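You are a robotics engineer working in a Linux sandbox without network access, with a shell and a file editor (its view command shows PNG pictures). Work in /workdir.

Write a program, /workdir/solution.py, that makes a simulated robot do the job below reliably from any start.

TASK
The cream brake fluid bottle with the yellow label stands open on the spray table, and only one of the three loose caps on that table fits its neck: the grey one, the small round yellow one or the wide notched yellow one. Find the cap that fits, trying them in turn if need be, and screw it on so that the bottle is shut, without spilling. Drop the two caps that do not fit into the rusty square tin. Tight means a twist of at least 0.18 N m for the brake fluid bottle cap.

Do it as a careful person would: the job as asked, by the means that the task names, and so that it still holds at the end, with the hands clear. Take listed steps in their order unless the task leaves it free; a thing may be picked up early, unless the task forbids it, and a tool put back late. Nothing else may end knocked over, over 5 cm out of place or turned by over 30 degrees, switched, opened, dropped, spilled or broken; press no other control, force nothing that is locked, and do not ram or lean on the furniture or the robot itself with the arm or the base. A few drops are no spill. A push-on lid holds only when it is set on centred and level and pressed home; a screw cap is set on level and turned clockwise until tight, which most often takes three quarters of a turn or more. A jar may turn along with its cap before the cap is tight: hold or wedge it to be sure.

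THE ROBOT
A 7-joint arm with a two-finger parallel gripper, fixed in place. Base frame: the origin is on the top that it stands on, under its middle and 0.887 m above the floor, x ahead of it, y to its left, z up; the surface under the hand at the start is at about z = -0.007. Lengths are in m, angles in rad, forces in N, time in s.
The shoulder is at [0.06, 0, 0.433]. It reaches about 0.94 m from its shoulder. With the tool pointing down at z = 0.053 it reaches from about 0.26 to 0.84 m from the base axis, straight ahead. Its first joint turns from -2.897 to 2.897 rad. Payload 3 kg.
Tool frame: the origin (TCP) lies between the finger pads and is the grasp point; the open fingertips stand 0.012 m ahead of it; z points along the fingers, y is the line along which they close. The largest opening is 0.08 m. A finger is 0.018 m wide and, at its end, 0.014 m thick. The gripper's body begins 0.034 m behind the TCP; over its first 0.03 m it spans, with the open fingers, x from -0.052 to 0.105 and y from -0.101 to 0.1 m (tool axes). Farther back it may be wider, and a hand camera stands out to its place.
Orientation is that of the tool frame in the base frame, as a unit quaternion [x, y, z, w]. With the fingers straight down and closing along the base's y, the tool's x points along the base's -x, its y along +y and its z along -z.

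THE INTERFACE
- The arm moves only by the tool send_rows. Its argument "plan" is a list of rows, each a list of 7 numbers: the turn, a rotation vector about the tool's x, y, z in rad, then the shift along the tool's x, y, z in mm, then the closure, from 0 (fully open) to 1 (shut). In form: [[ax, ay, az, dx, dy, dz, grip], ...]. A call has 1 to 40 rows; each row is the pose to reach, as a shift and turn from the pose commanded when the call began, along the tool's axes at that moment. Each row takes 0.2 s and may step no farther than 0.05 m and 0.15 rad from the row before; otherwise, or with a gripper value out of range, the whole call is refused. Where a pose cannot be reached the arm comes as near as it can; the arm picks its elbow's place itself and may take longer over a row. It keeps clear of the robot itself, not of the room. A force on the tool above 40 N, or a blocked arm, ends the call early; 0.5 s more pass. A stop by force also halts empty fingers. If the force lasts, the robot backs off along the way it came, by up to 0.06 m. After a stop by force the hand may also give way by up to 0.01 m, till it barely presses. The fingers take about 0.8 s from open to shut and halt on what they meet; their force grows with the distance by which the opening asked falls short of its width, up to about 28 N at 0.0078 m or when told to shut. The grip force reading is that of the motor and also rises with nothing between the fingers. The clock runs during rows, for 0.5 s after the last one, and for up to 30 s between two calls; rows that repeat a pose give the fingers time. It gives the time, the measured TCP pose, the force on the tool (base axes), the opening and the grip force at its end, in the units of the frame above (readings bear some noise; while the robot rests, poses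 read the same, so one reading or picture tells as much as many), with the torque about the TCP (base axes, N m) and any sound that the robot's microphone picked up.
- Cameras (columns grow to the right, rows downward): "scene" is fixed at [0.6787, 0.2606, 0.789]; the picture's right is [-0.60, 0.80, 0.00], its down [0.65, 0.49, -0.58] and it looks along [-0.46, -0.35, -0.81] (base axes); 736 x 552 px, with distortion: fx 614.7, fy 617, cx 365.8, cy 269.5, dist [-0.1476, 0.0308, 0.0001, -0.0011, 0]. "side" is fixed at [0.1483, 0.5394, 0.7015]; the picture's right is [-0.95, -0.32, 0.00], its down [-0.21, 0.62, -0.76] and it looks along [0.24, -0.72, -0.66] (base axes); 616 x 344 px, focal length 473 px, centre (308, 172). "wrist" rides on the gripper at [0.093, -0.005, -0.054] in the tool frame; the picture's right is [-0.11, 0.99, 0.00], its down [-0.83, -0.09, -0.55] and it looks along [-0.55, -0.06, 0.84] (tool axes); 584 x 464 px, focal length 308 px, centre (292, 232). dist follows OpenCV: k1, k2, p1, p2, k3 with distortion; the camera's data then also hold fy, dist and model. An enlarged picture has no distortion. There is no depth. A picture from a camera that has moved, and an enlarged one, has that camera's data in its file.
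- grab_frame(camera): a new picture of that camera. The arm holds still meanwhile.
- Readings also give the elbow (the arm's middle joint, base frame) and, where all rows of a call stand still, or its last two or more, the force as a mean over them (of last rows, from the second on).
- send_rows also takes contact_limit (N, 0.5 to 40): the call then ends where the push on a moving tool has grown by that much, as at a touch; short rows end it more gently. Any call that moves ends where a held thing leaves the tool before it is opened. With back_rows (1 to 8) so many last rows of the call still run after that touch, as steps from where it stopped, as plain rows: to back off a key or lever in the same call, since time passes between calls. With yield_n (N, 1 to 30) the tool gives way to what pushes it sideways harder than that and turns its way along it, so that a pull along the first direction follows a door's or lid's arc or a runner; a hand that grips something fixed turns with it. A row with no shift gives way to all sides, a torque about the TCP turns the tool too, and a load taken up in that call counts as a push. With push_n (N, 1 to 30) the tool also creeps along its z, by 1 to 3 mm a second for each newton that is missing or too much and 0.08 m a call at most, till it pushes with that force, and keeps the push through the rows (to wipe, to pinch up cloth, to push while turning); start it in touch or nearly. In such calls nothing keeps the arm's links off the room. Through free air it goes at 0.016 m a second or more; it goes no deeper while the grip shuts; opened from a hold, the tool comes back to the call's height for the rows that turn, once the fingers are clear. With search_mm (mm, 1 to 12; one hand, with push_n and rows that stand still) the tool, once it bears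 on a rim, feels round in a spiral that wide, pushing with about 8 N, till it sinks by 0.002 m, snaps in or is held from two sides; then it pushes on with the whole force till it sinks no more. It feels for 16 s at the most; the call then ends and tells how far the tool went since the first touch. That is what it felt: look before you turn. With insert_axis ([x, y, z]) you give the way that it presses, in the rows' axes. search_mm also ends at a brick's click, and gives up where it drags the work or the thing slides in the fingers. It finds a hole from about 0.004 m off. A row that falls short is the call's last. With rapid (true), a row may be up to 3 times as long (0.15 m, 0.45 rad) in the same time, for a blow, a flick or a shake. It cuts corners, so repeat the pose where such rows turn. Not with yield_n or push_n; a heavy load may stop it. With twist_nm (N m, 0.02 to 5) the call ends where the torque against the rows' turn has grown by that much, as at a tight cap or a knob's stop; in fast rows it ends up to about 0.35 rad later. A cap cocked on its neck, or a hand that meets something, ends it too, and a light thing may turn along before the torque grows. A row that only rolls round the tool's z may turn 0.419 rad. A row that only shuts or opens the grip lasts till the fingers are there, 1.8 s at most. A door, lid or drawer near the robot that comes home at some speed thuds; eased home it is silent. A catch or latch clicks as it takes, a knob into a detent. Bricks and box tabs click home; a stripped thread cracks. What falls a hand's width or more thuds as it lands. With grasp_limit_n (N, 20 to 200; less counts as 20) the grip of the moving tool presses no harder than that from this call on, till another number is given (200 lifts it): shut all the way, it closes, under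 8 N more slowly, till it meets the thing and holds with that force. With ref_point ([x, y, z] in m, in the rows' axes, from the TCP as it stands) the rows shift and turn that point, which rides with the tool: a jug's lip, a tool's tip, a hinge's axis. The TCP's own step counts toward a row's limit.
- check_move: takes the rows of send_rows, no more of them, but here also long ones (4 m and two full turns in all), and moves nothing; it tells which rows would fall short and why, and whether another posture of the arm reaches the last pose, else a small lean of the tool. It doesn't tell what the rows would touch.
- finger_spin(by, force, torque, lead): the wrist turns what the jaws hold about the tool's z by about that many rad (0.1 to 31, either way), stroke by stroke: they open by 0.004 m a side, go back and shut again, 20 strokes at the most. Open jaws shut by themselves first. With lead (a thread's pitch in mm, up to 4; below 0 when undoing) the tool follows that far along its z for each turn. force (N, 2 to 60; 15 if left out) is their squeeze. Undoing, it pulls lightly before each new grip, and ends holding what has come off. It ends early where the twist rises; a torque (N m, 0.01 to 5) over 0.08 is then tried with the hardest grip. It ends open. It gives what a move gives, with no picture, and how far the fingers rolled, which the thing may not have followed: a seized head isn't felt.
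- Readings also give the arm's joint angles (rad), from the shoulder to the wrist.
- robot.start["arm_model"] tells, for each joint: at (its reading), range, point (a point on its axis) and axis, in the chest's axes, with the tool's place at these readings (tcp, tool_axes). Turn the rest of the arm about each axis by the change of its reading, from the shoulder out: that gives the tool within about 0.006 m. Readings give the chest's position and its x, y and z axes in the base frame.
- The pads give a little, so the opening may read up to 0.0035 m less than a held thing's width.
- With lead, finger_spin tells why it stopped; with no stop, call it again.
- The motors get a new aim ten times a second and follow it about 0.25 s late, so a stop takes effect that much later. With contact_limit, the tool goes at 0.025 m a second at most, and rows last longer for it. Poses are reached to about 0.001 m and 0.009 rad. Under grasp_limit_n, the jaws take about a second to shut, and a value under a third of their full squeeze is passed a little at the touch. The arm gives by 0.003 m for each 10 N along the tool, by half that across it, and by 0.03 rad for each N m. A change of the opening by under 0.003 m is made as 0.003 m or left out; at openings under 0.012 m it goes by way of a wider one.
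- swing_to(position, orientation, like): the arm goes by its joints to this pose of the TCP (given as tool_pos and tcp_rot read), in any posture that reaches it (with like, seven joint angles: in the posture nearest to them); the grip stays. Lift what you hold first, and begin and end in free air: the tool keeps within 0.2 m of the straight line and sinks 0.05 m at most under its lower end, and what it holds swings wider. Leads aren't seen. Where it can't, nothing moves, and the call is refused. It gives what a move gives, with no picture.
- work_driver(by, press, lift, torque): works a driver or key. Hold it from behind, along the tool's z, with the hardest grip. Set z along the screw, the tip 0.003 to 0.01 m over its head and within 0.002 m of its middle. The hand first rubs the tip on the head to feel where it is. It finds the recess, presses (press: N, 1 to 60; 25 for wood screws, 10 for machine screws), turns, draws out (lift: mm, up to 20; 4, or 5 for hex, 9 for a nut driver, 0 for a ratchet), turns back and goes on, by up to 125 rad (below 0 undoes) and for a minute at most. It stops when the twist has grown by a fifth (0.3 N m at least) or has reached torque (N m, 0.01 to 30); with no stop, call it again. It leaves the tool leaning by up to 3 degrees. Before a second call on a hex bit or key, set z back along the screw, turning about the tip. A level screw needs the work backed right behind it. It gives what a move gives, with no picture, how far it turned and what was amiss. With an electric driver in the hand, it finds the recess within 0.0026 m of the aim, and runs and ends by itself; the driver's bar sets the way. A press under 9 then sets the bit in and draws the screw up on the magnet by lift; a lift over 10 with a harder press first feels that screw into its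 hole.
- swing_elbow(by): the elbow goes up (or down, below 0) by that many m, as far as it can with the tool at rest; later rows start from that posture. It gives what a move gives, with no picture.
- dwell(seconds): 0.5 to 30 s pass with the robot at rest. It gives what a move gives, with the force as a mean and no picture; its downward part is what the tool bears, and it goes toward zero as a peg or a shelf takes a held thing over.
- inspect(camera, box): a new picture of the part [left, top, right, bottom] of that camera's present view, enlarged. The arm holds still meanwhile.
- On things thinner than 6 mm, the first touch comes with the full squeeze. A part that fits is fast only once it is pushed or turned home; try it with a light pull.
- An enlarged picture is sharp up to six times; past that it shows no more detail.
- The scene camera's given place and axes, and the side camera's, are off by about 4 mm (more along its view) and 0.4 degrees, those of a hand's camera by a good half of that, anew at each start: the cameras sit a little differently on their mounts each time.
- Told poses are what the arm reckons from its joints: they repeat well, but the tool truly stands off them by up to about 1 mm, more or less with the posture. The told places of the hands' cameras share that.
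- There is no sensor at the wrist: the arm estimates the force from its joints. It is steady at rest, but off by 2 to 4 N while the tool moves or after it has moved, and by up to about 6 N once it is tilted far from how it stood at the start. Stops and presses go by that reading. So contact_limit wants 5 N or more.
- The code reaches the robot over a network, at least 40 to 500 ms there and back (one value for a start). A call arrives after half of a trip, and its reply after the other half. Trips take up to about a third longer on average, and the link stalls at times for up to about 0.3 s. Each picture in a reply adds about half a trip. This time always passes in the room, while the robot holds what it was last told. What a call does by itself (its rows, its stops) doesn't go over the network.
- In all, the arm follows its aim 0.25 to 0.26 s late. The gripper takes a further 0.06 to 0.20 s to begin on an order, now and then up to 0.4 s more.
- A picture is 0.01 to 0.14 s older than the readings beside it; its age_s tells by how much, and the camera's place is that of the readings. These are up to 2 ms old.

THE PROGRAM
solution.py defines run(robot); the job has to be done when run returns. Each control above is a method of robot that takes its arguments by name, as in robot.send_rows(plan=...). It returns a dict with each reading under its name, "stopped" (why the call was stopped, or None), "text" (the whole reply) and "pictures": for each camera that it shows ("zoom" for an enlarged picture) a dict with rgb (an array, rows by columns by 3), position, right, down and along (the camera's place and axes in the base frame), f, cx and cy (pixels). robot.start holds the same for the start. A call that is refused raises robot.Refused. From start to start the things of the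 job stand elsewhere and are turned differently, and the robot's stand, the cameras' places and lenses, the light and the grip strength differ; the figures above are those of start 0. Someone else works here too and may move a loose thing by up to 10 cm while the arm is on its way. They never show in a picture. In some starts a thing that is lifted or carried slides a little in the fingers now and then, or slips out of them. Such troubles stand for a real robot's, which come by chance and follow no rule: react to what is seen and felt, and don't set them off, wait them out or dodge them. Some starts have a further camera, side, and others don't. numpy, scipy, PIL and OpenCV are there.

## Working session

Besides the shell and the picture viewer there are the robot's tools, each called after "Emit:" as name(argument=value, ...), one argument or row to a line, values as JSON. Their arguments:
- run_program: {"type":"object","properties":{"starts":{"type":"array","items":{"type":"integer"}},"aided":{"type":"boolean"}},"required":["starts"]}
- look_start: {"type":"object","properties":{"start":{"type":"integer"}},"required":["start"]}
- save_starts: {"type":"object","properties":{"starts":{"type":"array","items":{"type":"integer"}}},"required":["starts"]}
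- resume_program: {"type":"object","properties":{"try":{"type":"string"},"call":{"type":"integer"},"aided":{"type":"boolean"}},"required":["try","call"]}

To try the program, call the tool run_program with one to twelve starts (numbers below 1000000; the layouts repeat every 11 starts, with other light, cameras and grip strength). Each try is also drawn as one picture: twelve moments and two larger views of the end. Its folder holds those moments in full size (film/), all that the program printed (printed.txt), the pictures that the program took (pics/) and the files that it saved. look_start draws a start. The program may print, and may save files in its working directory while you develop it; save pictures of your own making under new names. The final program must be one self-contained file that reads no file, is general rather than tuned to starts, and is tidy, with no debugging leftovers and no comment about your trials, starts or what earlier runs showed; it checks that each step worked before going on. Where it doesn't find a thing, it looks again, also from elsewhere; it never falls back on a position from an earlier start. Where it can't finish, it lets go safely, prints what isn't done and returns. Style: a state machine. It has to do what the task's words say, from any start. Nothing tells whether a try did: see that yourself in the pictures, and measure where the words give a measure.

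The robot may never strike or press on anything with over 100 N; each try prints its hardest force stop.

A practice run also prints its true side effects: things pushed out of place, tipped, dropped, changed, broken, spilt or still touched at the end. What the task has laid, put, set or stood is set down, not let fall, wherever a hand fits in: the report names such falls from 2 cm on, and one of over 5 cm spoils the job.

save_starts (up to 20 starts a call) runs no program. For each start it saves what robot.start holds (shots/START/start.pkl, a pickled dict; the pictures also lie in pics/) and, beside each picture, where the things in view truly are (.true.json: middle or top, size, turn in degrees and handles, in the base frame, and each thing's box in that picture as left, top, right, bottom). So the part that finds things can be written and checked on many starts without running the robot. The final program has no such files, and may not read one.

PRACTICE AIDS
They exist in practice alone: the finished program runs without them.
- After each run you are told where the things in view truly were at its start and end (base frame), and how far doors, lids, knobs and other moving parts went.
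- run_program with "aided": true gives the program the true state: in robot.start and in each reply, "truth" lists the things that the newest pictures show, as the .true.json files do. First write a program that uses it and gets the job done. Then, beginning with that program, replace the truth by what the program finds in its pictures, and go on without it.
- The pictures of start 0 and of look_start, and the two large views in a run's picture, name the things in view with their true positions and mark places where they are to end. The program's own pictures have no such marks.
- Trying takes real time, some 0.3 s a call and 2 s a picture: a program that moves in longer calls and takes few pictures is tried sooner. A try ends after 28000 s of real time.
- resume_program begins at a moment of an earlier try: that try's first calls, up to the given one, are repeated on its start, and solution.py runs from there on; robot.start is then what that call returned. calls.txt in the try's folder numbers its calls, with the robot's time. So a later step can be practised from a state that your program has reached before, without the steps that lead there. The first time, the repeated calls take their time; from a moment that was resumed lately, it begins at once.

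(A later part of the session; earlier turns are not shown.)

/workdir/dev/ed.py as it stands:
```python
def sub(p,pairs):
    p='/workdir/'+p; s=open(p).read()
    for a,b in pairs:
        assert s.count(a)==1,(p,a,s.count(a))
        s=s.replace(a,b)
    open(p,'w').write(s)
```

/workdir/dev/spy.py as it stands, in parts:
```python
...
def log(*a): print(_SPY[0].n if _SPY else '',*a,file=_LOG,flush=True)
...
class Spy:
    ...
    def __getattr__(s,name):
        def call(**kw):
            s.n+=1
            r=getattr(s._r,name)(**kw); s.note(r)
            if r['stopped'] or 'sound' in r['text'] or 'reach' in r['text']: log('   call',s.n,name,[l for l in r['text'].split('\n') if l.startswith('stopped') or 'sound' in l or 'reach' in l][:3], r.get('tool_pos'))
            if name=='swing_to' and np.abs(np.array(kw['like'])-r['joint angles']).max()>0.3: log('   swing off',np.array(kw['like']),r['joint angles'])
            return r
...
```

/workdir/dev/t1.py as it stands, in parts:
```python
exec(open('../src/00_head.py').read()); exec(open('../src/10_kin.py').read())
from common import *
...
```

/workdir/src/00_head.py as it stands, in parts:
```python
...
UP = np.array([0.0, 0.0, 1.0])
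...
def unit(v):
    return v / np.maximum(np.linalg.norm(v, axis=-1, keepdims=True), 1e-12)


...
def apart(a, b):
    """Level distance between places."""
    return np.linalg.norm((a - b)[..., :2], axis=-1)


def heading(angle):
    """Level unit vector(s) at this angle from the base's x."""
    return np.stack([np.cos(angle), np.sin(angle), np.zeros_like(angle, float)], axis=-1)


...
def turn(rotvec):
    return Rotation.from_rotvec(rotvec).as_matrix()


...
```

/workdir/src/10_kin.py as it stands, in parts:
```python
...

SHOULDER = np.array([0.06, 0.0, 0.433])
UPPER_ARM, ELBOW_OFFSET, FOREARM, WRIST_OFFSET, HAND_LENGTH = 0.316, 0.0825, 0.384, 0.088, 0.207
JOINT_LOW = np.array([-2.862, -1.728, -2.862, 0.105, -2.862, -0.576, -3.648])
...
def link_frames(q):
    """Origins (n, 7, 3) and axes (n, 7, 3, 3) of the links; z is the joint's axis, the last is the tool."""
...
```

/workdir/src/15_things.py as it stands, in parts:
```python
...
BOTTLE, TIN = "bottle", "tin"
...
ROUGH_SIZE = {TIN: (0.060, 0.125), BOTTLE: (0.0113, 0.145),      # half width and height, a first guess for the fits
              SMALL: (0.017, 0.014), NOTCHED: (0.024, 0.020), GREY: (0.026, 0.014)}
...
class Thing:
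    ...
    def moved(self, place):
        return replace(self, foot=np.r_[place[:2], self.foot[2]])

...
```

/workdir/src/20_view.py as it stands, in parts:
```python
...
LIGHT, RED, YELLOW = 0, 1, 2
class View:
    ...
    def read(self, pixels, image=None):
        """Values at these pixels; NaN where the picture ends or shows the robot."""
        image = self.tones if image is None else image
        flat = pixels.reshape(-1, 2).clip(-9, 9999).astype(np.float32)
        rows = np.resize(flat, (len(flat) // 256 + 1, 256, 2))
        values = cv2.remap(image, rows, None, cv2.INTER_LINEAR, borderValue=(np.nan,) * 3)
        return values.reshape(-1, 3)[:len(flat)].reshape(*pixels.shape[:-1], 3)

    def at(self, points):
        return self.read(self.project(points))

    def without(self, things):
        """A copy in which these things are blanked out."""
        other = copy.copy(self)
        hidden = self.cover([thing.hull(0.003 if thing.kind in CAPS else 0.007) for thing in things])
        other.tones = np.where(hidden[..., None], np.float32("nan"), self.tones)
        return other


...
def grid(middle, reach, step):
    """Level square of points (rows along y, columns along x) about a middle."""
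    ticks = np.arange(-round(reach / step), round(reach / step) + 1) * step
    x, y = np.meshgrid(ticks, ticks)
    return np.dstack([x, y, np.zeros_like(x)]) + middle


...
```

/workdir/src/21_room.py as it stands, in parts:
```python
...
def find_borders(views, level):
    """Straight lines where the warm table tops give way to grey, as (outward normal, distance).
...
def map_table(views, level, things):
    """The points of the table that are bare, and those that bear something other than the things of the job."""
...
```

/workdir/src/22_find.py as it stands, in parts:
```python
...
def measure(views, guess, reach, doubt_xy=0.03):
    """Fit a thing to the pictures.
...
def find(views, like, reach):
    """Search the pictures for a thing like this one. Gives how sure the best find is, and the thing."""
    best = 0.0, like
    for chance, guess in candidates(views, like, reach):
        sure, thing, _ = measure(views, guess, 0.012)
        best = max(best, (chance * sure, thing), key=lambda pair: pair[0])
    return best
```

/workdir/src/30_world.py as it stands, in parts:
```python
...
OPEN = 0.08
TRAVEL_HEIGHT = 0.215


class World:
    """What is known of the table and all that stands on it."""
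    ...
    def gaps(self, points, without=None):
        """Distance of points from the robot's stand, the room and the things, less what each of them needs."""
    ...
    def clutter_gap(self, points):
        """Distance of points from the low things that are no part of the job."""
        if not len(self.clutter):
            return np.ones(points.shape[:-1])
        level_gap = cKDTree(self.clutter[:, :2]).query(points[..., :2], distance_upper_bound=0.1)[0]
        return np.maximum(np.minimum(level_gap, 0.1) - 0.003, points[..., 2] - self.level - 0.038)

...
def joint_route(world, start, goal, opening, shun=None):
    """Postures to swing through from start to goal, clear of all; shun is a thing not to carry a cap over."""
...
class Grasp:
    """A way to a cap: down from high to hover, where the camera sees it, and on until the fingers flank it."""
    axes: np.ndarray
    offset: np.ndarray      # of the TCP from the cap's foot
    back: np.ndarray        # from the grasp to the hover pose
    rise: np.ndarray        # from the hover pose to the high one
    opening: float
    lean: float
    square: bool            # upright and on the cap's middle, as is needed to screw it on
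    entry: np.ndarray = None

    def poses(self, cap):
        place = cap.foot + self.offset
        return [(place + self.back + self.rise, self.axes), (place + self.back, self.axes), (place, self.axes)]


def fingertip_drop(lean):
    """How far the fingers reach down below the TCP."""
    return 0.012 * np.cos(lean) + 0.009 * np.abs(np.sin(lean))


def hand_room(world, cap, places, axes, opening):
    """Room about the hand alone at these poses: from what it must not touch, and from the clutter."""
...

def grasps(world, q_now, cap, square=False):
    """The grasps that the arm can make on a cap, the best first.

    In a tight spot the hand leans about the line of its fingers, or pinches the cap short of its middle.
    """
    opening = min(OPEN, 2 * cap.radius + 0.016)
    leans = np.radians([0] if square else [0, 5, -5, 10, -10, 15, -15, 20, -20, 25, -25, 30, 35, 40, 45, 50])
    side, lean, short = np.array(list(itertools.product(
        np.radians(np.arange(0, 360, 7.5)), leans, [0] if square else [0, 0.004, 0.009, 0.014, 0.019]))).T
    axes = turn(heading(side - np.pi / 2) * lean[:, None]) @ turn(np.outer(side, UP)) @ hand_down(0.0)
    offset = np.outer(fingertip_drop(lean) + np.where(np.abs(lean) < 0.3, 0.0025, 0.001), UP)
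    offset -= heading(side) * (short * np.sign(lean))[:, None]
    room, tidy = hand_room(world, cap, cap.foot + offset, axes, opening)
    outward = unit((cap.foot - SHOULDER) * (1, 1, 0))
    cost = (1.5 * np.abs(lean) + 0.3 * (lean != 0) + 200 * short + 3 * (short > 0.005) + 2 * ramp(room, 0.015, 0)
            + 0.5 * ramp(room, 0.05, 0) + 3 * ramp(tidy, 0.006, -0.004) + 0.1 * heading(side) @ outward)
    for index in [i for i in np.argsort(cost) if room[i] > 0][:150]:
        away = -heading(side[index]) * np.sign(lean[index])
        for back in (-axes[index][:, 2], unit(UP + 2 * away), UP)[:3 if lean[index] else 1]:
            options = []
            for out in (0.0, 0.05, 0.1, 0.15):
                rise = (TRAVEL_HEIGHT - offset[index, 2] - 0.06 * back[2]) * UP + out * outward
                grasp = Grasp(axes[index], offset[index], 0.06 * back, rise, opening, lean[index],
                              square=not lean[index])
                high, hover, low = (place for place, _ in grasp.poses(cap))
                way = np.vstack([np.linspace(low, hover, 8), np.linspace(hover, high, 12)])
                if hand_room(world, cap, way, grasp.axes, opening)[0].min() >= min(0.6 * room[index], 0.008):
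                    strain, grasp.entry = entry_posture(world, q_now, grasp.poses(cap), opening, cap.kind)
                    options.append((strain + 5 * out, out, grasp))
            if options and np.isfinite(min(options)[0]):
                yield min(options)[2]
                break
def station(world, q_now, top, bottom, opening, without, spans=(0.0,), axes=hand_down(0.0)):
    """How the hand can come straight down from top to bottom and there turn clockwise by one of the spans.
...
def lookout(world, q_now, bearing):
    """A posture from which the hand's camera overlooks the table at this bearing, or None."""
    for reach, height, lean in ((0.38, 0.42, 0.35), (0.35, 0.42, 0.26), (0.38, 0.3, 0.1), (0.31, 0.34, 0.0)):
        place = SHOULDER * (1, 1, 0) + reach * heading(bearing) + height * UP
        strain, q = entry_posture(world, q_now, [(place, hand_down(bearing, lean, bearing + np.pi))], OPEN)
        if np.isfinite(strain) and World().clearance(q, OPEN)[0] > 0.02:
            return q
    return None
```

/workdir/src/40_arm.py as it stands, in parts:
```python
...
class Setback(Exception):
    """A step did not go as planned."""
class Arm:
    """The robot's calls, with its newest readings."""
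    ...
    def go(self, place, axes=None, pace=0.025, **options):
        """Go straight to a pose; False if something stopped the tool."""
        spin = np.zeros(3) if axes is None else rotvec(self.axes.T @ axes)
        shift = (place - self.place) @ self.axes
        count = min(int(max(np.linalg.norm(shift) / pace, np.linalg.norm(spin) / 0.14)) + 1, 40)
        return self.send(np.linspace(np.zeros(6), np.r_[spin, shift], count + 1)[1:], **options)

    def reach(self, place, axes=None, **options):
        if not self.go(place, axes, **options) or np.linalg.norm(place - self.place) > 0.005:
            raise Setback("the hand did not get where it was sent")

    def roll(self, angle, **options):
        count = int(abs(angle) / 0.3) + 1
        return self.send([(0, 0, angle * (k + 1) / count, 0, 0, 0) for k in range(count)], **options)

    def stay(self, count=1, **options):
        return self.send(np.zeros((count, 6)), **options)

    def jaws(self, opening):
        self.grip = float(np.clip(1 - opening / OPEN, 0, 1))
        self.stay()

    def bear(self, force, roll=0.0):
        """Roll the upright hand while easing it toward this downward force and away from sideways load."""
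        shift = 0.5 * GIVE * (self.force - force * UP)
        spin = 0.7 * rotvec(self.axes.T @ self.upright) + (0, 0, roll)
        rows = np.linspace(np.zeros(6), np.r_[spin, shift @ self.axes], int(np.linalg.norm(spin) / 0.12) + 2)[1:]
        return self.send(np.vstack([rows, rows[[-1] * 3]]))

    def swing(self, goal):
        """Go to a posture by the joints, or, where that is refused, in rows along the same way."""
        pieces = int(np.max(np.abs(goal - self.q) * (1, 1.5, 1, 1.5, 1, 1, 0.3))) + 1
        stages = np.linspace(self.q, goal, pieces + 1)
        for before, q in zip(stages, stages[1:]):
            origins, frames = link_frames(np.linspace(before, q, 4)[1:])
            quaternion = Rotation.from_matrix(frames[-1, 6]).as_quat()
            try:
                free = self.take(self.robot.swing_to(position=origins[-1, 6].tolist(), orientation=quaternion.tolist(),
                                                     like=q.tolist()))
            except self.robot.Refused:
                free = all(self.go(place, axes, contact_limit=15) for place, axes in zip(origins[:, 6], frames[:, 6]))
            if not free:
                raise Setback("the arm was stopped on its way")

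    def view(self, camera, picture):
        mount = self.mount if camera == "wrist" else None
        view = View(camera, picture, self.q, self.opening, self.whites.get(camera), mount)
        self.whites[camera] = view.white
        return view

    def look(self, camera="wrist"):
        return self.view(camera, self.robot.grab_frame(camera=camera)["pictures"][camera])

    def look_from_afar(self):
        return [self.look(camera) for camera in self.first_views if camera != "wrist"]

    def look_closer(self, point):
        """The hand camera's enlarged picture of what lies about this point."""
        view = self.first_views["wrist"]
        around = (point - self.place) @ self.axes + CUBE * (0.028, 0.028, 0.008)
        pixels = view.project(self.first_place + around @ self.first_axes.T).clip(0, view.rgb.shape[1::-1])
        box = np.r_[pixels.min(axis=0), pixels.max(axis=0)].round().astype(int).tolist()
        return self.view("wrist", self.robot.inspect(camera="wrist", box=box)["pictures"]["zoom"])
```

```bash
cd /workdir && python3 - <<'E'
import sys,re; sys.path.insert(0,'dev')
from ed import sub
sub('src/30_world.py',[
("""    for reach, height, lean in ((0.38, 0.42, 0.35), (0.35, 0.42, 0.26), (0.38, 0.3, 0.1), (0.31, 0.34, 0.0)):
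        place = SHOULDER * (1, 1, 0) + reach * heading(bearing) + height * UP
""","""    for reach, lean in ((0.38, 0.35), (0.35, 0.26), (0.31, 0.1), (0.25, 0.0)):
        place = AXIS + reach * heading(bearing) + LOOKOUT_HEIGHT * UP
"""),
("TRAVEL_HEIGHT = 0.215\n","TRAVEL_HEIGHT, LOOKOUT_HEIGHT = 0.215, 0.42\n"),
("opening = min(OPEN, 2 * cap.radius + 0.016)","opening = min(OPEN, 2 * max(cap.radius, ROUGH_SIZE[cap.kind][0]) + 0.016)"),
])
sub('src/10_kin.py',[("SHOULDER = np.array([0.06, 0.0, 0.433])\n","AXIS = np.array([0.06, 0.0, 0.0])\nSHOULDER = AXIS + 0.433 * UP\n")])
for f in ('src/20_view.py','src/21_room.py'):
    s=open(f).read().replace('SHOULDER * (1, 1, 0)','AXIS'); open(f,'w').write(s)
sub('src/40_arm.py',[
("""        \"\"\"Go to a posture by the joints, or, where that is refused, in rows along the same way.\"\"\"
""","""        \"\"\"Go to a posture by the joints, or, where that is refused, in rows along the same way; False if stopped.\"\"\"
"""),
("""            if not free:
                raise Setback("the arm was stopped on its way")
""","""            if not free:
                return False
        return True
"""),
])
E
cat > src/60_job.py <<'E'


# ---------------------------------------------------------------- the job

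TIGHT = 0.18                    # N m
RUN_PUSH, HOLD_PUSH = 16, 33    # N: pressed onto the table, the bottle does not turn along with its cap
STROKES = np.radians([180, 150, 120, 90, 60, 40])
GRIP_HEIGHT = 0.0145            # of the TCP over the foot of a cap in an upright grasp
SEATED = 0.0035                 # a cap that reaches this far down the neck is not resting on its rim
NUDGES = 0.0012 * np.array([(0, 0), (0, 0), (1, 0), (-1, 0), (0, 1), (0, -1), (2, 0), (-2, 0)])
TRIES = 8


class Job:
    """The state machine: each state is a method that returns the next one, or raises a Setback."""

    def __init__(self, robot):
        self.arm, self.world = Arm(robot), World()
        self.todo = list(CAPS)      # the first is the one being dealt with
        self.undone = {}            # cap: why it was given up
        self.setbacks = dict.fromkeys(CAPS, 0)
        self.known = {kind: Thing(kind, np.zeros(3), *size) for kind, size in ROUGH_SIZE.items()}
        self.room_views = []
        self.alarms = []            # places that a vessel seemed to have been moved to
        self.fitting = None
        self.capped = False         # the fitting cap is on the bottle, tight or not
        self.hang = None            # the held cap's foot in the tool frame
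        self.grasp = None
        self.way_out = []           # poses that lead back up to free air
        self.stroke = self.turned = 0.0

    def run(self):
        state = self.survey
        while state:
            try:
                state = state()
            except (Setback, self.arm.robot.Refused) as setback:
                state = self.note(setback)
        for kind, why in self.undone.items():
            goal = "screwed tight onto the bottle" if kind == self.fitting else "in the tin"
            print(f"Not done: the {kind} is not {goal} ({why}).")

    def note(self, setback):
        """Count a setback against the cap in hand or next in turn, and give that cap up after too many."""
        if not self.todo:
            return None
        kind = self.todo[0]
        self.setbacks[kind] += 1
        if self.setbacks[kind] >= TRIES:
            self.undone.setdefault(kind, str(setback))
        if self.setbacks[kind] < TRIES + 4:
            return self.recover
        self.undone = {**dict.fromkeys(self.todo, str(setback)), **self.undone}
        self.todo = []
        return self.let_go

    # ------------------------------------------------------------ states

    def survey(self):
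        """Overlook the table from one lookout after another, till all that should stand on it is plainly seen."""
        arm, world = self.arm, self.world
        before = world.things
        views = arm.look_from_afar() if self.room_views else list(arm.first_views.values())
        for count, q in enumerate(self.lookouts(views)):
            self.travel(q)
            views.append(arm.look())
            if count == 2:
                views += arm.look_from_afar()
            if count >= 2 and {BOTTLE, TIN, *self.todo} <= {*self.identify(views, 2.0), *self.off_table}:
                break
        self.room_views = self.room_views or views
        world.things = self.identify(views, 1.0)
        for kind, thing in before.items():      # what has not moved was measured better from near by
            if kind in world.things and apart(world.things[kind].foot, thing.foot) < 0.006:
                world.things[kind] = thing
        if not self.fitting:
            world.level = np.median([thing.foot[2] for thing in world.things.values()] or [0.0])
        world.bare, world.clutter = map_table(views, world.level, world.things.values())
        self.todo += [kind for kind in CAPS if kind in world.things and kind not in [*self.todo, *self.undone]]
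        return self.choose if self.todo else None

    def choose(self):
        """Take up the next thing to do; with nothing left, a last survey shows whether a cap still lies about."""
        if self.hang is None:
            self.todo = [kind for kind in self.todo if kind not in self.undone]
        if not self.todo:
            return self.survey
        kind = self.todo[0]
        if kind in self.undone:
            return self.put_down
        for needed in (BOTTLE, TIN, kind):
            if needed not in [*self.world.things, *self.off_table]:
                raise Setback(f"the {needed} is not to be seen")
        if not self.fitting:
            return self.gauge
        if self.hang is None:
            return self.take_hold if kind in self.off_table else self.pick
        if kind != self.fitting:
            return self.drop
        return self.put_down if self.grasp.lean else self.seat

    def gauge(self):
        """Measure the bottle's mouth from all round. That tells the cap that fits, and how the hand's camera sits."""
        arm, things = self.arm, self.world.things
        axes = self.go_over(BOTTLE, 0.02, STROKES)
        bottle = self.confirm(things[BOTTLE])
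        views = []
        for height, part in ((0.09, 0), (0.05, 0), (0.02, 0), (0.02, 0.5), (0.02, 1), (0.05, 1), (0.09, 1)):
            arm.reach(bottle.top + height * UP, turn(-UP * part * self.stroke) @ axes)
            views.append(arm.look_closer(bottle.top))
        sure, bottle, mount = measure(views, bottle, 0.008)
        log("gauge", "%.2f" % sure, bottle, 1000 * mount, measure.info)
        if sure < 0.55 * len(views):
            raise Setback("the bottle's mouth could not be measured")
        walls = {kind: things[kind].radius - bottle.radius for kind in self.todo if kind in things}
        fits = [kind for kind in sorted(walls, key=walls.get) if 0.002 < walls[kind] < 0.009]
        if not fits:
            raise Setback("no cap in sight is as wide as the bottle's neck")
        self.fitting, arm.mount = fits[0], mount
        self.todo.sort(key=lambda kind: kind != self.fitting)
        things[BOTTLE] = replace(bottle, doubt_z=0.0001, doubt_size=0.0005)
        self.set_mouth(bottle.top[2])
        return self.choose

    def pick(self):
        """Take the next cap off the table; the fitting one with the hand upright, if there is room for that."""
        arm, world, kind = self.arm, self.world, self.todo[0]
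        cap = world.things[kind]
        upright = grasps(world, arm.q, cap, upright=True) if kind == self.fitting else []
        grasp = self.grasp = next(itertools.chain(upright, grasps(world, arm.q, cap)), None)
        if grasp is None:
            raise Setback(f"the hand cannot get at the {kind}")
        log("grasp", grasp.lean, grasp.offset, grasp.entry)
        self.travel(grasp.entry)
        self.watch()
        arm.jaws(grasp.opening)
        high, hover, _ = grasp.poses(cap)
        self.way_out = [high]
        arm.reach(*hover)
        self.watch()
        cap = self.confirm(cap)
        _, hover, (low, axes) = grasp.poses(cap)
        if hand_room(world, cap, low, axes, grasp.opening)[0] < -0.001:
            raise Setback(f"the {kind} lies in a tighter spot than it seemed")
        self.way_out = [hover, high]
        if kind == self.fitting:
            cap = self.feel_table(cap if grasp.lean else self.close_in(cap))
        arm.reach(cap.foot + grasp.offset, axes, pace=0.005, contact_limit=10)
        self.close_on(cap)
        self.back_out()
        self.check_hold()
        return self.choose

    def put_down(self):
        """Set the held cap down on a roomy part of the table."""
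        arm, world = self.arm, self.world
        spots = world.bare[::3]
        room = np.minimum(world.gaps(spots + 0.085 * UP) - 0.06, world.clutter_gap(spots))
        cost = 0.1 * apart(spots, arm.place) + 8 * (apart(spots, AXIS) - 0.38) ** 2 - np.minimum(room, 0.06)
        low = spots[cost.argmin()] + self.grasp.offset[2] * UP
        high = low + TRAVEL_HEIGHT * UP
        entry, axes, _ = station(world, arm.q, high, low, self.grasp.opening, "table", axes=self.grasp.axes)
        self.travel(entry)
        self.watch()
        self.way_out = [(high, axes)]
        arm.reach(low + 0.02 * UP, axes)
        arm.go(low - 0.004 * UP, axes, pace=0.002, contact_limit=6)
        self.release(self.grasp.opening)
        raise Setback("the cap had to be set down")

    def seat(self):
        """Set the fitting cap onto the neck, level and centred; where it lands on the rim, try just beside."""
        arm, things = self.arm, self.world.things
        axes = self.go_over(BOTTLE, 0.005, STROKES)
        bottle = self.confirm(things[BOTTLE])
        for nudge in NUDGES @ axes.T[:2]:
            arm.reach(bottle.top + 0.05 * UP, axes)
            sure, bottle, _ = measure([arm.look_closer(bottle.top)], bottle, 0.005)
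            if sure < 0.1:
                raise Setback("the bottle's mouth is not where it was")
            things[BOTTLE] = bottle
            if not self.sits_well():
                break
            aim = bottle.top - axes @ self.hang + nudge
            arm.reach(aim + 0.011 * UP, axes, pace=0.005)
            arm.reach(aim + 0.006 * UP, axes, pace=0.002)
            arm.go(aim - 0.014 * UP, axes, pace=0.001, contact_limit=6)
            self.sits_well()
            log("peck", "%.2f" % sure, bottle, 1000 * nudge, "at", 1000 * (arm.place + axes @ self.hang - bottle.top) @ axes)
            if (arm.place + axes @ self.hang)[2] < bottle.top[2] - SEATED:
                self.capped, self.turned = True, 0.0
                return self.screw
        self.back_out()
        return self.put_down

    def take_hold(self):
        """Grip the cap where it sits or lies on the bottle."""
        bottle = self.world.things[BOTTLE]
        axes = self.go_over(BOTTLE, 0.005, STROKES)
        cap = self.close_in(self.cap_on(bottle))
        self.world.things[BOTTLE] = bottle.moved(cap.foot)
        self.arm.reach(cap.foot + GRIP_HEIGHT * UP, axes, pace=0.005, contact_limit=6)
        self.close_on(cap)
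        self.capped, self.turned = cap.foot[2] < bottle.top[2] - SEATED, 0.0
        if self.capped:
            return self.tighten
        self.back_out()
        return self.choose

    def screw(self):
        """Run the cap down its thread for as far as any cap runs free."""
        self.press(RUN_PUSH)
        for _ in range(16):
            self.twist_cap(RUN_PUSH, np.radians(15))
        return self.tighten

    def tighten(self):
        """Turn on in small steps, pinning the bottle, till the twist is well over the tight one.

        A single reading is noisy and offset, so means are compared with those of the same steps made with open jaws.
        """
        arm = self.arm
        idle = self.regrip(idle_steps=24)
        self.press(HOLD_PUSH)
        twists = []
        while not any(len(twists) >= n and np.mean(twists[-n:]) > TIGHT + 0.14 / np.sqrt(n) for n in (20, 40, 80)):
            if len(twists) > 300:
                raise Setback("the cap does not get tight")
            self.twist_cap(HOLD_PUSH + 3 * (len(twists) > 60), 0.03)
            twists.append(arm.twist - np.mean(idle))
        log("twists", np.round([np.mean(twists[i:i + 5]) for i in range(0, len(twists), 5)], 2), "idle %.3f %.3f" % (np.mean(idle), np.std(idle)))
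        self.press(0)
        self.release(OPEN)
        arm.reach(arm.place + 0.04 * UP, arm.upright, pace=0.005)
        bottle = self.world.things[BOTTLE]
        sure, cap, _ = measure([arm.look()], self.cap_on(bottle), 0.012)
        log("shut", "%.2f" % sure, cap)
        if sure < 0.2:
            raise Setback("the cap is not on the bottle")
        self.world.things[BOTTLE] = bottle.moved(cap.foot)
        self.todo.pop(0)
        self.back_out()
        return self.choose

    def drop(self):
        """Let the held cap go inside the tin's mouth."""
        arm = self.arm
        axes = self.go_over(TIN, -0.012)
        tin = self.confirm(self.world.things[TIN])
        self.way_out = [(tin.top + 0.09 * UP, axes)]
        arm.reach(tin.top + 0.05 * UP, axes)
        arm.reach(tin.top - 0.012 * UP, axes, contact_limit=8)
        self.check_hold()
        self.release(arm.opening + 0.012)
        self.todo.pop(0)
        self.back_out()
        return self.choose

    def recover(self):
        """After a setback: free the hand, keeping a cap that it still carries, and look at the table again.

        A cap that slipped out over the tin is struck off; the survey puts it back if it lies on the table after all.
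        """
        arm, tin = self.arm, self.world.things.get(TIN)
        arm.stay(4)
        fitting = self.todo[0] == self.fitting
        if self.hang is not None and fitting and self.capped:
            self.press(0)
            self.release(OPEN)
        elif arm.grip == 1 and (self.hang is None or arm.opening < 0.015):
            if self.hang is not None and not fitting and tin and apart(arm.place, tin.foot) < 2 * tin.radius:
                self.todo.pop(0)
            self.release(self.grasp.opening)
        self.back_out()
        return self.survey

    def let_go(self):
        """As a last resort: lower what the hand holds till it bears on something, open, and rise."""
        arm, place = self.arm, self.arm.place
        if self.hang is not None:
            arm.go(place * (1, 1, 0) + self.world.level * UP, contact_limit=6)
        self.release(arm.opening + 0.016)
        arm.go(np.maximum(place, (-1, -1, self.world.level + TRAVEL_HEIGHT)), contact_limit=10)
        return None

    # ------------------------------------------------------------ looking

    @property
    def off_table(self):
        """The caps in the hand and on the bottle."""
        return self.todo[:self.hang is not None] + [self.fitting] * bool(self.capped)

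    def lookouts(self, views):
        """Postures ever farther to both sides, for as far as the views show the table; each setback shifts them."""
        world = self.world
        middle = np.arctan2(*(self.arm.place - AXIS)[1::-1]) + 0.25 * ((sum(self.setbacks.values()) + 1) % 3 - 1)
        bearings = middle + np.radians(36) * np.array(sorted(range(-6, 7), key=abs))
        for bearing in bearings[np.abs(bearings) < 1.95]:
            world.borders = find_borders(self.room_views + views, world.level)
            below = AXIS + 0.36 * heading(bearing) + world.level * UP
            if any(below @ normal > distance for normal, distance in world.borders):
                continue
            tones = np.array([view.at(grid(below, 0.1, 0.02))[..., RED] for view in views])
            if np.sum(tones < 0.05) > 2 * np.sum(tones > 0.05) + 40:
                continue
            q = lookout(world, self.arm.q, bearing)
            log("lookout", np.degrees(bearing).round(), q, [(round(np.degrees(np.arctan2(n[1], n[0]))), round(float(d), 3)) for n, d in world.borders])
            if q is not None:
                yield q

    def identify(self, views, least):
        """The things of the job that the views show at least so surely."""
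        things = {}
        for kind, like in self.known.items():
            if kind in self.off_table:
                continue
            like = replace(like, foot=AXIS + self.world.level * UP)
            sure, thing = find(views, like, 0.7)
            if kind == BOTTLE and self.fitting:
                sure_capped, capped = self.find_capped(views, like, 0.7)
                self.capped = sure_capped > sure if max(sure, sure_capped) > least else self.capped
                sure, thing = (sure_capped, capped) if self.capped else (sure, thing)
            log("found", least, len(views), kind, "%.2f" % sure, thing)
            if sure > least:
                things[kind] = thing
                views = [view.without([thing]) for view in views]
        return things

    def cap_on(self, bottle):
        return replace(self.known[self.fitting], foot=bottle.top - 0.008 * UP, doubt_z=0.003)

    def find_capped(self, views, bottle, reach):
        """Find the bottle by the cap that covers its mouth."""
        sure, cap = find(views, self.cap_on(bottle), reach)
        return sure, bottle.moved(cap.foot)

    def watch(self):
        """Make sure that no camera shows the bottle or the tin somewhere new."""
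        things = self.world.things
        views = [self.arm.look()] + self.arm.look_from_afar()
        for vessel, seek in ((things[TIN], find), (things[BOTTLE], self.find_capped if self.capped else find)):
            sure, seen = seek(views, vessel, 0.13)
            log("watch", vessel.kind, "%.2f" % sure, "%.1f" % (1000 * apart(seen.foot, vessel.foot)))
            if sure > 0.35 and apart(np.array([vessel.foot, *self.alarms]), seen.foot).min() > 0.025:
                self.alarms.append(seen.foot)
                raise Setback(f"the {vessel.kind} has been moved")

    def confirm(self, thing):
        """Measure a thing anew from just above it."""
        sure, thing, _ = measure([self.arm.look()], thing, 0.012)
        log("confirm", "%.2f" % sure, thing)
        if sure < 0.2:
            raise Setback(f"the {thing.kind} is not where it was")
        self.world.things[thing.kind] = thing
        return thing

    def close_in(self, cap):
        """Come down over the fitting cap in stages; the pictures on the way place it to a fraction of a millimetre."""
        arm, views = self.arm, []
        cap = replace(cap, doubt_z=0.006)
        for height in (0.09, 0.055, 0.03):
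            arm.reach(cap.foot + height * UP, arm.upright)
            views.append(arm.look_closer(cap.foot + cap.height / 2 * UP))
            sure, cap, _ = measure(views, cap, 0.006)
            log("close_in", "%.2f" % sure, cap, measure.info)
            if sure < 0.25 * len(views):
                raise Setback(f"the {cap.kind} is not where it was")
        return replace(cap, doubt_size=0.005)

    def sits_well(self):
        """Note how far the fitting cap has slid in the upright hand; False if it is no longer held well."""
        arm = self.arm
        cap = replace(self.known[self.fitting], foot=arm.place + arm.axes @ self.hang, doubt_z=0.006)
        sure, cap, _ = measure([arm.look_closer(cap.foot + cap.height / 2 * UP)], cap, 0.008, doubt_xy=0.0001)
        self.check_hold()
        log("inhand", "%.2f" % sure, 1000 * self.hang, 1000 * (cap.foot - arm.place) @ arm.axes)
        self.hang[2] = (cap.foot - arm.place) @ arm.axes[:, 2]
        return sure > 0.04 and self.hang[2] < GRIP_HEIGHT + 0.0055

    def set_mouth(self, height):
        bottle, level = self.world.things[BOTTLE], self.world.level
        bottle = replace(bottle, foot=np.r_[bottle.foot[:2], level], height=height - level)
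        self.world.things[BOTTLE] = self.known[BOTTLE] = bottle

    # ------------------------------------------------------------ moving

    def travel(self, goal):
        """Swing to a posture. Where something unseen stops the arm, note the place and go back."""
        arm, world = self.arm, self.world
        if self.hang is None and arm.grip:
            arm.jaws(OPEN)
        shun = world.things.get(TIN) if self.hang is not None and self.todo[0] == self.fitting else None
        route = joint_route(world, arm.q, goal, arm.opening, shun)
        if route is None:
            raise Setback("the arm has no free way")
        for q in route:
            start = arm.q
            if not arm.swing(q):
                if self.hang is not None:
                    self.check_hold()
                onward = link_frames(np.linspace(arm.q, q, 20)[:2])[0][:, 6]
                world.bumps.append(arm.place + 0.08 * (unit(onward[1] - onward[0]) - arm.axes[:, 2]))
                arm.swing(start)
                raise Setback("the arm was stopped on its way")

    def go_over(self, kind, down_to, strokes=(0.0,)):
        """Bring the upright hand over a vessel, such that it can come down to this height over its top and turn."""
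        top = self.world.things[kind].top
        entry, axes, self.stroke = station(self.world, self.arm.q, top + 0.09 * UP, top + down_to * UP, OPEN, kind, strokes)
        self.travel(entry)
        self.watch()
        self.way_out = [(top + 0.09 * UP, None)]
        return axes

    def back_out(self):
        while self.way_out:
            self.arm.reach(*self.way_out[0])
            self.way_out.pop(0)

    def feel_table(self, cap):
        """Touch the table with the fingers beside a cap, and set the heights that the camera gave right by that."""
        arm, world, grasp = self.arm, self.world, self.grasp
        arm.reach(cap.foot + grasp.offset + 0.011 * UP, grasp.axes, pace=0.005, contact_limit=8)
        free = arm.go(cap.foot + grasp.offset - 0.018 * UP, grasp.axes, pace=0.001, contact_limit=6)
        error = arm.place[2] - fingertip_drop(grasp.lean) - cap.foot[2]
        log("touch", free, "error %.1f" % (1000 * error), "level %.1f" % (1000 * (cap.foot[2] + error)), arm.force)
        if free or error > 0.012:
            raise Setback("the table is not where it was seen")
        arm.go(arm.place + 0.005 * UP, pace=0.005)
        arm.mount[2] -= error
        world.level, world.things[cap.kind] = cap.foot[2] + error, cap
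        self.set_mouth(world.things[BOTTLE].top[2] + error)
        for kind, thing in world.things.items():
            world.things[kind] = self.known[kind] = replace(thing, foot=np.r_[thing.foot[:2], world.level], doubt_z=0.0002)
        return world.things[cap.kind]

    def close_on(self, cap):
        arm = self.arm
        arm.jaws(0)
        hang = (cap.foot - arm.place) @ arm.axes
        log("closed", arm.opening, 1000 * hang)
        if not 1.3 * cap.radius < arm.opening < 2.6 * cap.radius:
            raise Setback(f"the fingers missed the {cap.kind}")
        self.hang = hang * (1, 0, 1)
        self.world.things.pop(cap.kind, None)

    def check_hold(self):
        if not self.arm.stay() or self.arm.opening < 0.015:
            raise Setback("the cap slipped out of the fingers")

    def release(self, opening):
        self.hang = None
        self.arm.jaws(opening)
        self.arm.stay(2)

    def press(self, force):
        for _ in range(4):
            self.arm.bear(force)

    def twist_cap(self, push, angle):
        """One clockwise step under a downward push, with a new grip first where the hand's stroke is used up."""
        if self.turned + angle > self.stroke:
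            self.regrip()
            self.press(push)
        self.arm.bear(push, angle)
        self.turned += angle
        if self.arm.opening < 0.015 or apart(self.arm.place, self.world.things[BOTTLE].foot) > 0.015:
            raise Setback("the hand lost its hold on the bottle's cap")

    def regrip(self, idle_steps=0):
        """Let go of the cap, turn the hand back and grip again. Gives the twists read in so many idle steps."""
        arm = self.arm
        self.press(0)
        place = np.r_[arm.place[:2], self.world.things[BOTTLE].top[2] + 0.006]
        arm.jaws(arm.opening + 0.02)
        arm.roll(-self.turned)
        idle, self.turned = [], 0.0
        if idle_steps:
            for _ in range(idle_steps + 1):
                arm.roll(0.03)
                idle.append(arm.twist)
            arm.roll(-0.03 * len(idle))
        arm.reach(place, arm.upright, pace=0.002)
        arm.jaws(0)
        return idle[1:]


def run(robot):
    Job(robot).run()
E
python3 - <<'E'
import sys,re; sys.path.insert(0,'dev')
from ed import sub
sub('src/30_world.py',[
("""    lean: float
    square: bool            # upright and on the cap's middle, as is needed to screw it on
""","""    lean: float
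"""),
("def grasps(world, q_now, cap, square=False):","def grasps(world, q_now, cap, upright=False):"),
("np.radians([0] if square else","np.radians([0] if upright else"),
("leans, [0] if square else","leans, [0] if upright else"),
("""opening, lean[index],
                              square=not lean[index])""","opening, lean[index])"),
])
sub('dev/spy.py',[("""            if name=='swing_to' and""","""            if s.tag[:5] in ('screw','tight') and name=='send_rows': _F.write('%d %s %s %s %s %s\\n'%(s.n,r['tool_pos'],r['force'],r.get('mean force'),r['wrist_torque'],np.round(kw['plan'][-1],3).tolist())); _F.flush()
            if name=='swing_to' and"""),("_SPY=[]","_SPY=[]; _F=open('force.txt','w')")])
E
./build
```

```text
1381 solution.py
```

Emit:
run_program(
  starts=[7,16,19,21,22,23,24,25,26,28,31],
  aided=true,
)

```text
start 7: the program ran to its end; ended at 491 s after 367 calls; force stops 0; side effects: none; picture: runs/032_start7/film.png
truly, at the start (base frame, m): brake fluid bottle middle [0.448, -0.285, 0.068], turned -83.0 degrees; reservoir cap middle [0.277, -0.153, 0.002], turned -41.0 degrees; rusty brush tin middle [0.49, -0.016, 0.058], turned 104.0 degrees; oil filler cap middle [0.294, 0.035, 0.005], turned 7.0 degrees; brake fluid bottle cap middle [0.301, -0.254, 0.002], turned -43.0 degrees
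truly, at the end (base frame, m): brake fluid bottle middle [0.445, -0.284, 0.068], turned -127.0 degrees; reservoir cap middle [0.502, -0.008, 0.004], turned -19.0 degrees; rusty brush tin middle [0.489, -0.016, 0.058], turned 104.0 degrees; oil filler cap middle [0.496, -0.056, 0.022], turned -10.0 degrees
truly, parts that move: spray table right drawer slides from 0 (shut) to 336 (open) mm: 0 at the start, 0 to 0 on the way, 0 at the end; spray table left drawer slides from 0 (shut) to 336 (open) mm: 0 at the start, 0 to 0 on the way, 0 at the end
setback: the hand did not get where it was sent
setback: the hand did not get where it was sent

start 16: the program ran to its end; ended at 416 s after 252 calls; force stops 0; side effects: none; picture: runs/032_start16/film.png
truly, at the start (base frame, m): brake fluid bottle middle [0.485, -0.046, 0.064], turned 164.0 degrees; reservoir cap middle [0.334, -0.009, -0.002], turned 19.0 degrees; rusty brush tin middle [0.352, 0.131, 0.054], turned -31.0 degrees; oil filler cap middle [0.485, 0.251, 0.001], turned -169.0 degrees; primer foam pad middle [0.372, -0.3, 0.009]; waxing sponge middle [0.499, -0.145, 0.009]; brake fluid bottle cap middle [0.38, -0.063, -0.002], turned -23.0 degrees
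truly, at the end (base frame, m): brake fluid bottle middle [0.478, -0.047, 0.064], turned 153.0 degrees; rusty brush tin middle [0.352, 0.131, 0.054], turned -31.0 degrees; oil filler cap middle [0.352, 0.117, 0.003], turned 161.0 degrees; curing oven door middle [-0.223, -0.485, 0.171], turned to 0.0 degrees (shut 0.0, open 105.0)
truly, parts that move: curing oven door turns from 0 (shut) to 105 (open) degrees: 0 at the start, 0 to 0 on the way, 0 at the end; spray table right drawer slides from 0 (shut) to 336 (open) mm: 0 at the start, 0 to 0 on the way, 0 at the end; infrared lamp timer turns from 0 (shut) to 270 (open) degrees: -0 at the start, -0 to -0 on the way, -0 at the end

start 19: the program ran to its end; ended at 342 s after 246 calls; force stops 2, the hardest at 50 N; side effects: none; picture: runs/032_start19/film.png
truly, at the start (base frame, m): brake fluid bottle middle [0.093, 0.317, 0.066], turned 137.0 degrees; reservoir cap middle [0.16, 0.038, 0.001], turned 10.0 degrees; rusty brush tin middle [0.263, 0.346, 0.056], turned 99.0 degrees; oil filler cap middle [0.156, 0.49, 0.004], turned 64.0 degrees
truly, at the end (base frame, m): brake fluid bottle middle [0.091, 0.31, 0.066], turned 130.0 degrees; reservoir cap middle [0.275, 0.376, 0.014], turned 22.0 degrees; rusty brush tin middle [0.263, 0.346, 0.056], turned 99.0 degrees; oil filler cap middle [0.242, 0.361, 0.006], turned 49.0 degrees; brake fluid bottle cap middle [0.091, 0.31, 0.136], turned -81.0 degrees

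start 21: the program ran to its end; ended at 401 s after 271 calls; force stops 0; side effects: none; picture: runs/032_start21/film.png
truly, at the start (base frame, m): brake fluid bottle middle [0.485, 0.016, 0.068], turned 45.0 degrees; reservoir cap middle [0.243, -0.121, 0.002], turned -82.0 degrees; rusty brush tin middle [0.428, 0.182, 0.058], turned -38.0 degrees; oil filler cap middle [0.36, 0.063, 0.005], turned 13.0 degrees; freshly painted fuel flap middle [0.572, 0.531, 0.002], turned -101.0 degrees
truly, at the end (base frame, m): brake fluid bottle middle [0.477, 0.012, 0.068], turned 15.0 degrees; rusty brush tin middle [0.486, 0.179, 0.058], turned -39.0 degrees
truly, parts that move: spray table right drawer slides from 0 (shut) to 336 (open) mm: 0 at the start, 0 to 0 on the way, 0 at the end; spray table left drawer slides from 0 (shut) to 336 (open) mm: 0 at the start, 0 to 0 on the way, 0 at the end
setback: the tin has been moved

start 22: the program ran to its end; ended at 494 s after 284 calls; force stops 3, the hardest at 48 N; side effects: none; picture: runs/032_start22/film.png
truly, at the start (base frame, m): brake fluid bottle middle [0.391, -0.054, 0.066], turned 56.0 degrees; reservoir cap middle [0.279, -0.032, 0.0], turned 11.0 degrees; rusty brush tin middle [0.492, 0.033, 0.056], turned 50.0 degrees; oil filler cap middle [0.421, 0.113, 0.003], turned 17.0 degrees; primer foam pad middle [0.302, -0.345, 0.011]; waxing sponge middle [0.446, -0.206, 0.011]; brake fluid bottle cap middle [0.261, -0.124, 0.0], turned 10.0 degrees
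truly, at the end (base frame, m): brake fluid bottle middle [0.387, -0.054, 0.066], turned 44.0 degrees; rusty brush tin middle [0.492, 0.033, 0.056], turned 50.0 degrees; oil filler cap middle [0.514, 0.014, 0.005], turned 88.0 degrees
truly, parts that move: curing oven door turns from 0 (shut) to 105 (open) degrees: 0 at the start, 0 to 0 on the way, 0 at the end
setback: the arm was stopped on its way
setback: the arm was stopped on its way
setback: the hand did not get where it was sent
setback: the arm has no free way

start 23: the program ran to its end; ended at 446 s after 259 calls; force stops 0; side effects: none; picture: runs/032_start23/film.png
truly, at the start (base frame, m): brake fluid bottle middle [0.42, 0.241, 0.07], turned -95.0 degrees; reservoir cap middle [0.332, 0.285, 0.005], turned 123.0 degrees; rusty brush tin middle [0.027, 0.31, 0.06], turned -42.0 degrees; oil filler cap middle [0.25, 0.209, 0.008], turned 154.0 degrees
truly, at the end (base frame, m): brake fluid bottle middle [0.417, 0.241, 0.07], turned -117.0 degrees; reservoir cap middle [-0.012, 0.311, 0.007], turned 58.0 degrees; rusty brush tin middle [0.027, 0.31, 0.06], turned -42.0 degrees
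truly, parts that move: spray table right drawer slides from 0 (shut) to 336 (open) mm: 0 at the start, 0 to 0 on the way, 0 at the end
setback: the hand did not get where it was sent

start 24: the program ran to its end; ended at 343 s after 271 calls; force stops 1, the hardest at 40 N; side effects: none; picture: runs/032_start24/film.png
truly, at the start (base frame, m): brake fluid bottle middle [0.19, -0.23, 0.072], turned 47.0 degrees; reservoir cap middle [0.022, -0.218, 0.007], turned -91.0 degrees; rusty brush tin middle [0.439, -0.324, 0.062], turned -35.0 degrees; oil filler cap middle [0.369, -0.043, 0.01], turned -11.0 degrees; brake fluid bottle cap middle [0.027, -0.349, 0.007], turned -101.0 degrees; waxing sponge middle [0.159, -0.489, 0.017]; primer foam pad middle [-0.041, -0.482, 0.017]
truly, at the end (base frame, m): brake fluid bottle middle [0.187, -0.231, 0.072], turned 30.0 degrees; reservoir cap middle [0.471, -0.336, 0.018], turned 36.0 degrees; rusty brush tin middle [0.439, -0.324, 0.062], turned -35.0 degrees; oil filler cap middle [0.419, -0.339, 0.012], turned -64.0 degrees; brake fluid bottle cap middle [0.187, -0.231, 0.142], turned 165.0 degrees
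truly, parts that move: infrared lamp timer turns from 0 (shut) to 270 (open) degrees: -0 at the start, -0 to -0 on the way, -0 at the end

start 25: the program ran to its end; ended at 328 s after 253 calls; force stops 0; side effects: none; picture: runs/032_start25/film.png
truly, at the start (base frame, m): brake fluid bottle middle [0.343, 0.085, 0.07], turned 113.0 degrees; reservoir cap middle [0.186, -0.022, 0.005], turned -45.0 degrees; rusty brush tin middle [0.18, 0.338, 0.06], turned -144.0 degrees; oil filler cap middle [0.323, 0.195, 0.008], turned -99.0 degrees; primer foam pad middle [0.483, -0.05, 0.015]
truly, at the end (base frame, m): brake fluid bottle middle [0.342, 0.086, 0.07], turned 94.0 degrees; reservoir cap middle [0.188, 0.361, 0.02], turned 42.0 degrees; rusty brush tin middle [0.18, 0.338, 0.06], turned -144.0 degrees; oil filler cap middle [0.175, 0.336, 0.01], turned -73.0 degrees
truly, parts that move: curing oven door turns from 0 (shut) to 105 (open) degrees: 0 at the start, 0 to 0 on the way, 0 at the end

start 26: the program ran to its end; ended at 336 s after 255 calls; force stops 0; side effects: none; picture: runs/032_start26/film.png
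truly, at the start (base frame, m): brake fluid bottle middle [0.375, 0.271, 0.067], turned 128.0 degrees; reservoir cap middle [0.156, 0.187, 0.001], turned -45.0 degrees; rusty brush tin middle [0.212, 0.526, 0.057], turned -140.0 degrees; oil filler cap middle [0.229, 0.321, 0.004], turned 116.0 degrees
truly, at the end (base frame, m): brake fluid bottle middle [0.375, 0.267, 0.067], turned 122.0 degrees; reservoir cap middle [0.262, 0.538, 0.022], turned 147.0 degrees; rusty brush tin middle [0.212, 0.526, 0.057], turned -140.0 degrees; oil filler cap middle [0.212, 0.53, 0.006], turned 123.0 degrees
truly, parts that move: infrared lamp timer turns from 0 (shut) to 270 (open) degrees: -0 at the start, -0 to -0 on the way, -0 at the end

start 28: the program ran to its end; ended at 800 s after 539 calls; force stops 19, the hardest at 53 N; side effects: brake fluid was pushed out of place; picture: runs/032_start28/film.png
truly, at the start (base frame, m): brake fluid bottle middle [0.34, -0.146, 0.066], turned 61.0 degrees; reservoir cap middle [0.208, -0.197, 0.0], turned -12.0 degrees; rusty brush tin middle [0.539, 0.003, 0.056], turned 124.0 degrees; oil filler cap middle [0.359, 0.069, 0.003], turned 67.0 degrees; sanding block middle [0.609, -0.111, 0.008], turned -161.0 degrees
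truly, at the end (base frame, m): brake fluid bottle middle [0.35, -0.168, 0.066], turned 123.0 degrees; reservoir cap middle [0.546, -0.002, 0.022], turned 58.0 degrees; rusty brush tin middle [0.539, 0.003, 0.056], turned 124.0 degrees; oil filler cap middle [0.547, -0.003, 0.005], turned 26.0 degrees; brake fluid bottle cap middle [0.35, -0.168, 0.136], turned -173.0 degrees
setback: the hand lost its hold on the bottle's cap
setback: the hand did not get where it was sent

start 31: the program ran to its end; ended at 570 s after 305 calls; force stops 0; side effects: none; picture: runs/032_start31/film.png
truly, at the start (base frame, m): brake fluid bottle middle [0.551, 0.059, 0.071], turned 148.0 degrees; reservoir cap middle [0.272, -0.065, 0.006], turned -89.0 degrees; rusty brush tin middle [0.391, 0.161, 0.061], turned 64.0 degrees; oil filler cap middle [0.268, 0.051, 0.009], turned -61.0 degrees
truly, at the end (base frame, m): brake fluid bottle middle [0.548, 0.056, 0.071], turned 139.0 degrees; reservoir cap middle [0.363, 0.136, 0.008], turned -43.0 degrees; rusty brush tin middle [0.391, 0.161, 0.061], turned 64.0 degrees; oil filler cap middle [0.403, 0.165, 0.018], turned -11.0 degrees; brake fluid bottle cap middle [0.548, 0.056, 0.141], turned -167.0 degrees
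truly, parts that move: infrared lamp timer turns from 0 (shut) to 270 (open) degrees: -0 at the start, -0 to -0 on the way, -0 at the end
setback: the hand did not get where it was sent
setback: the cap slipped out of the fingers
```

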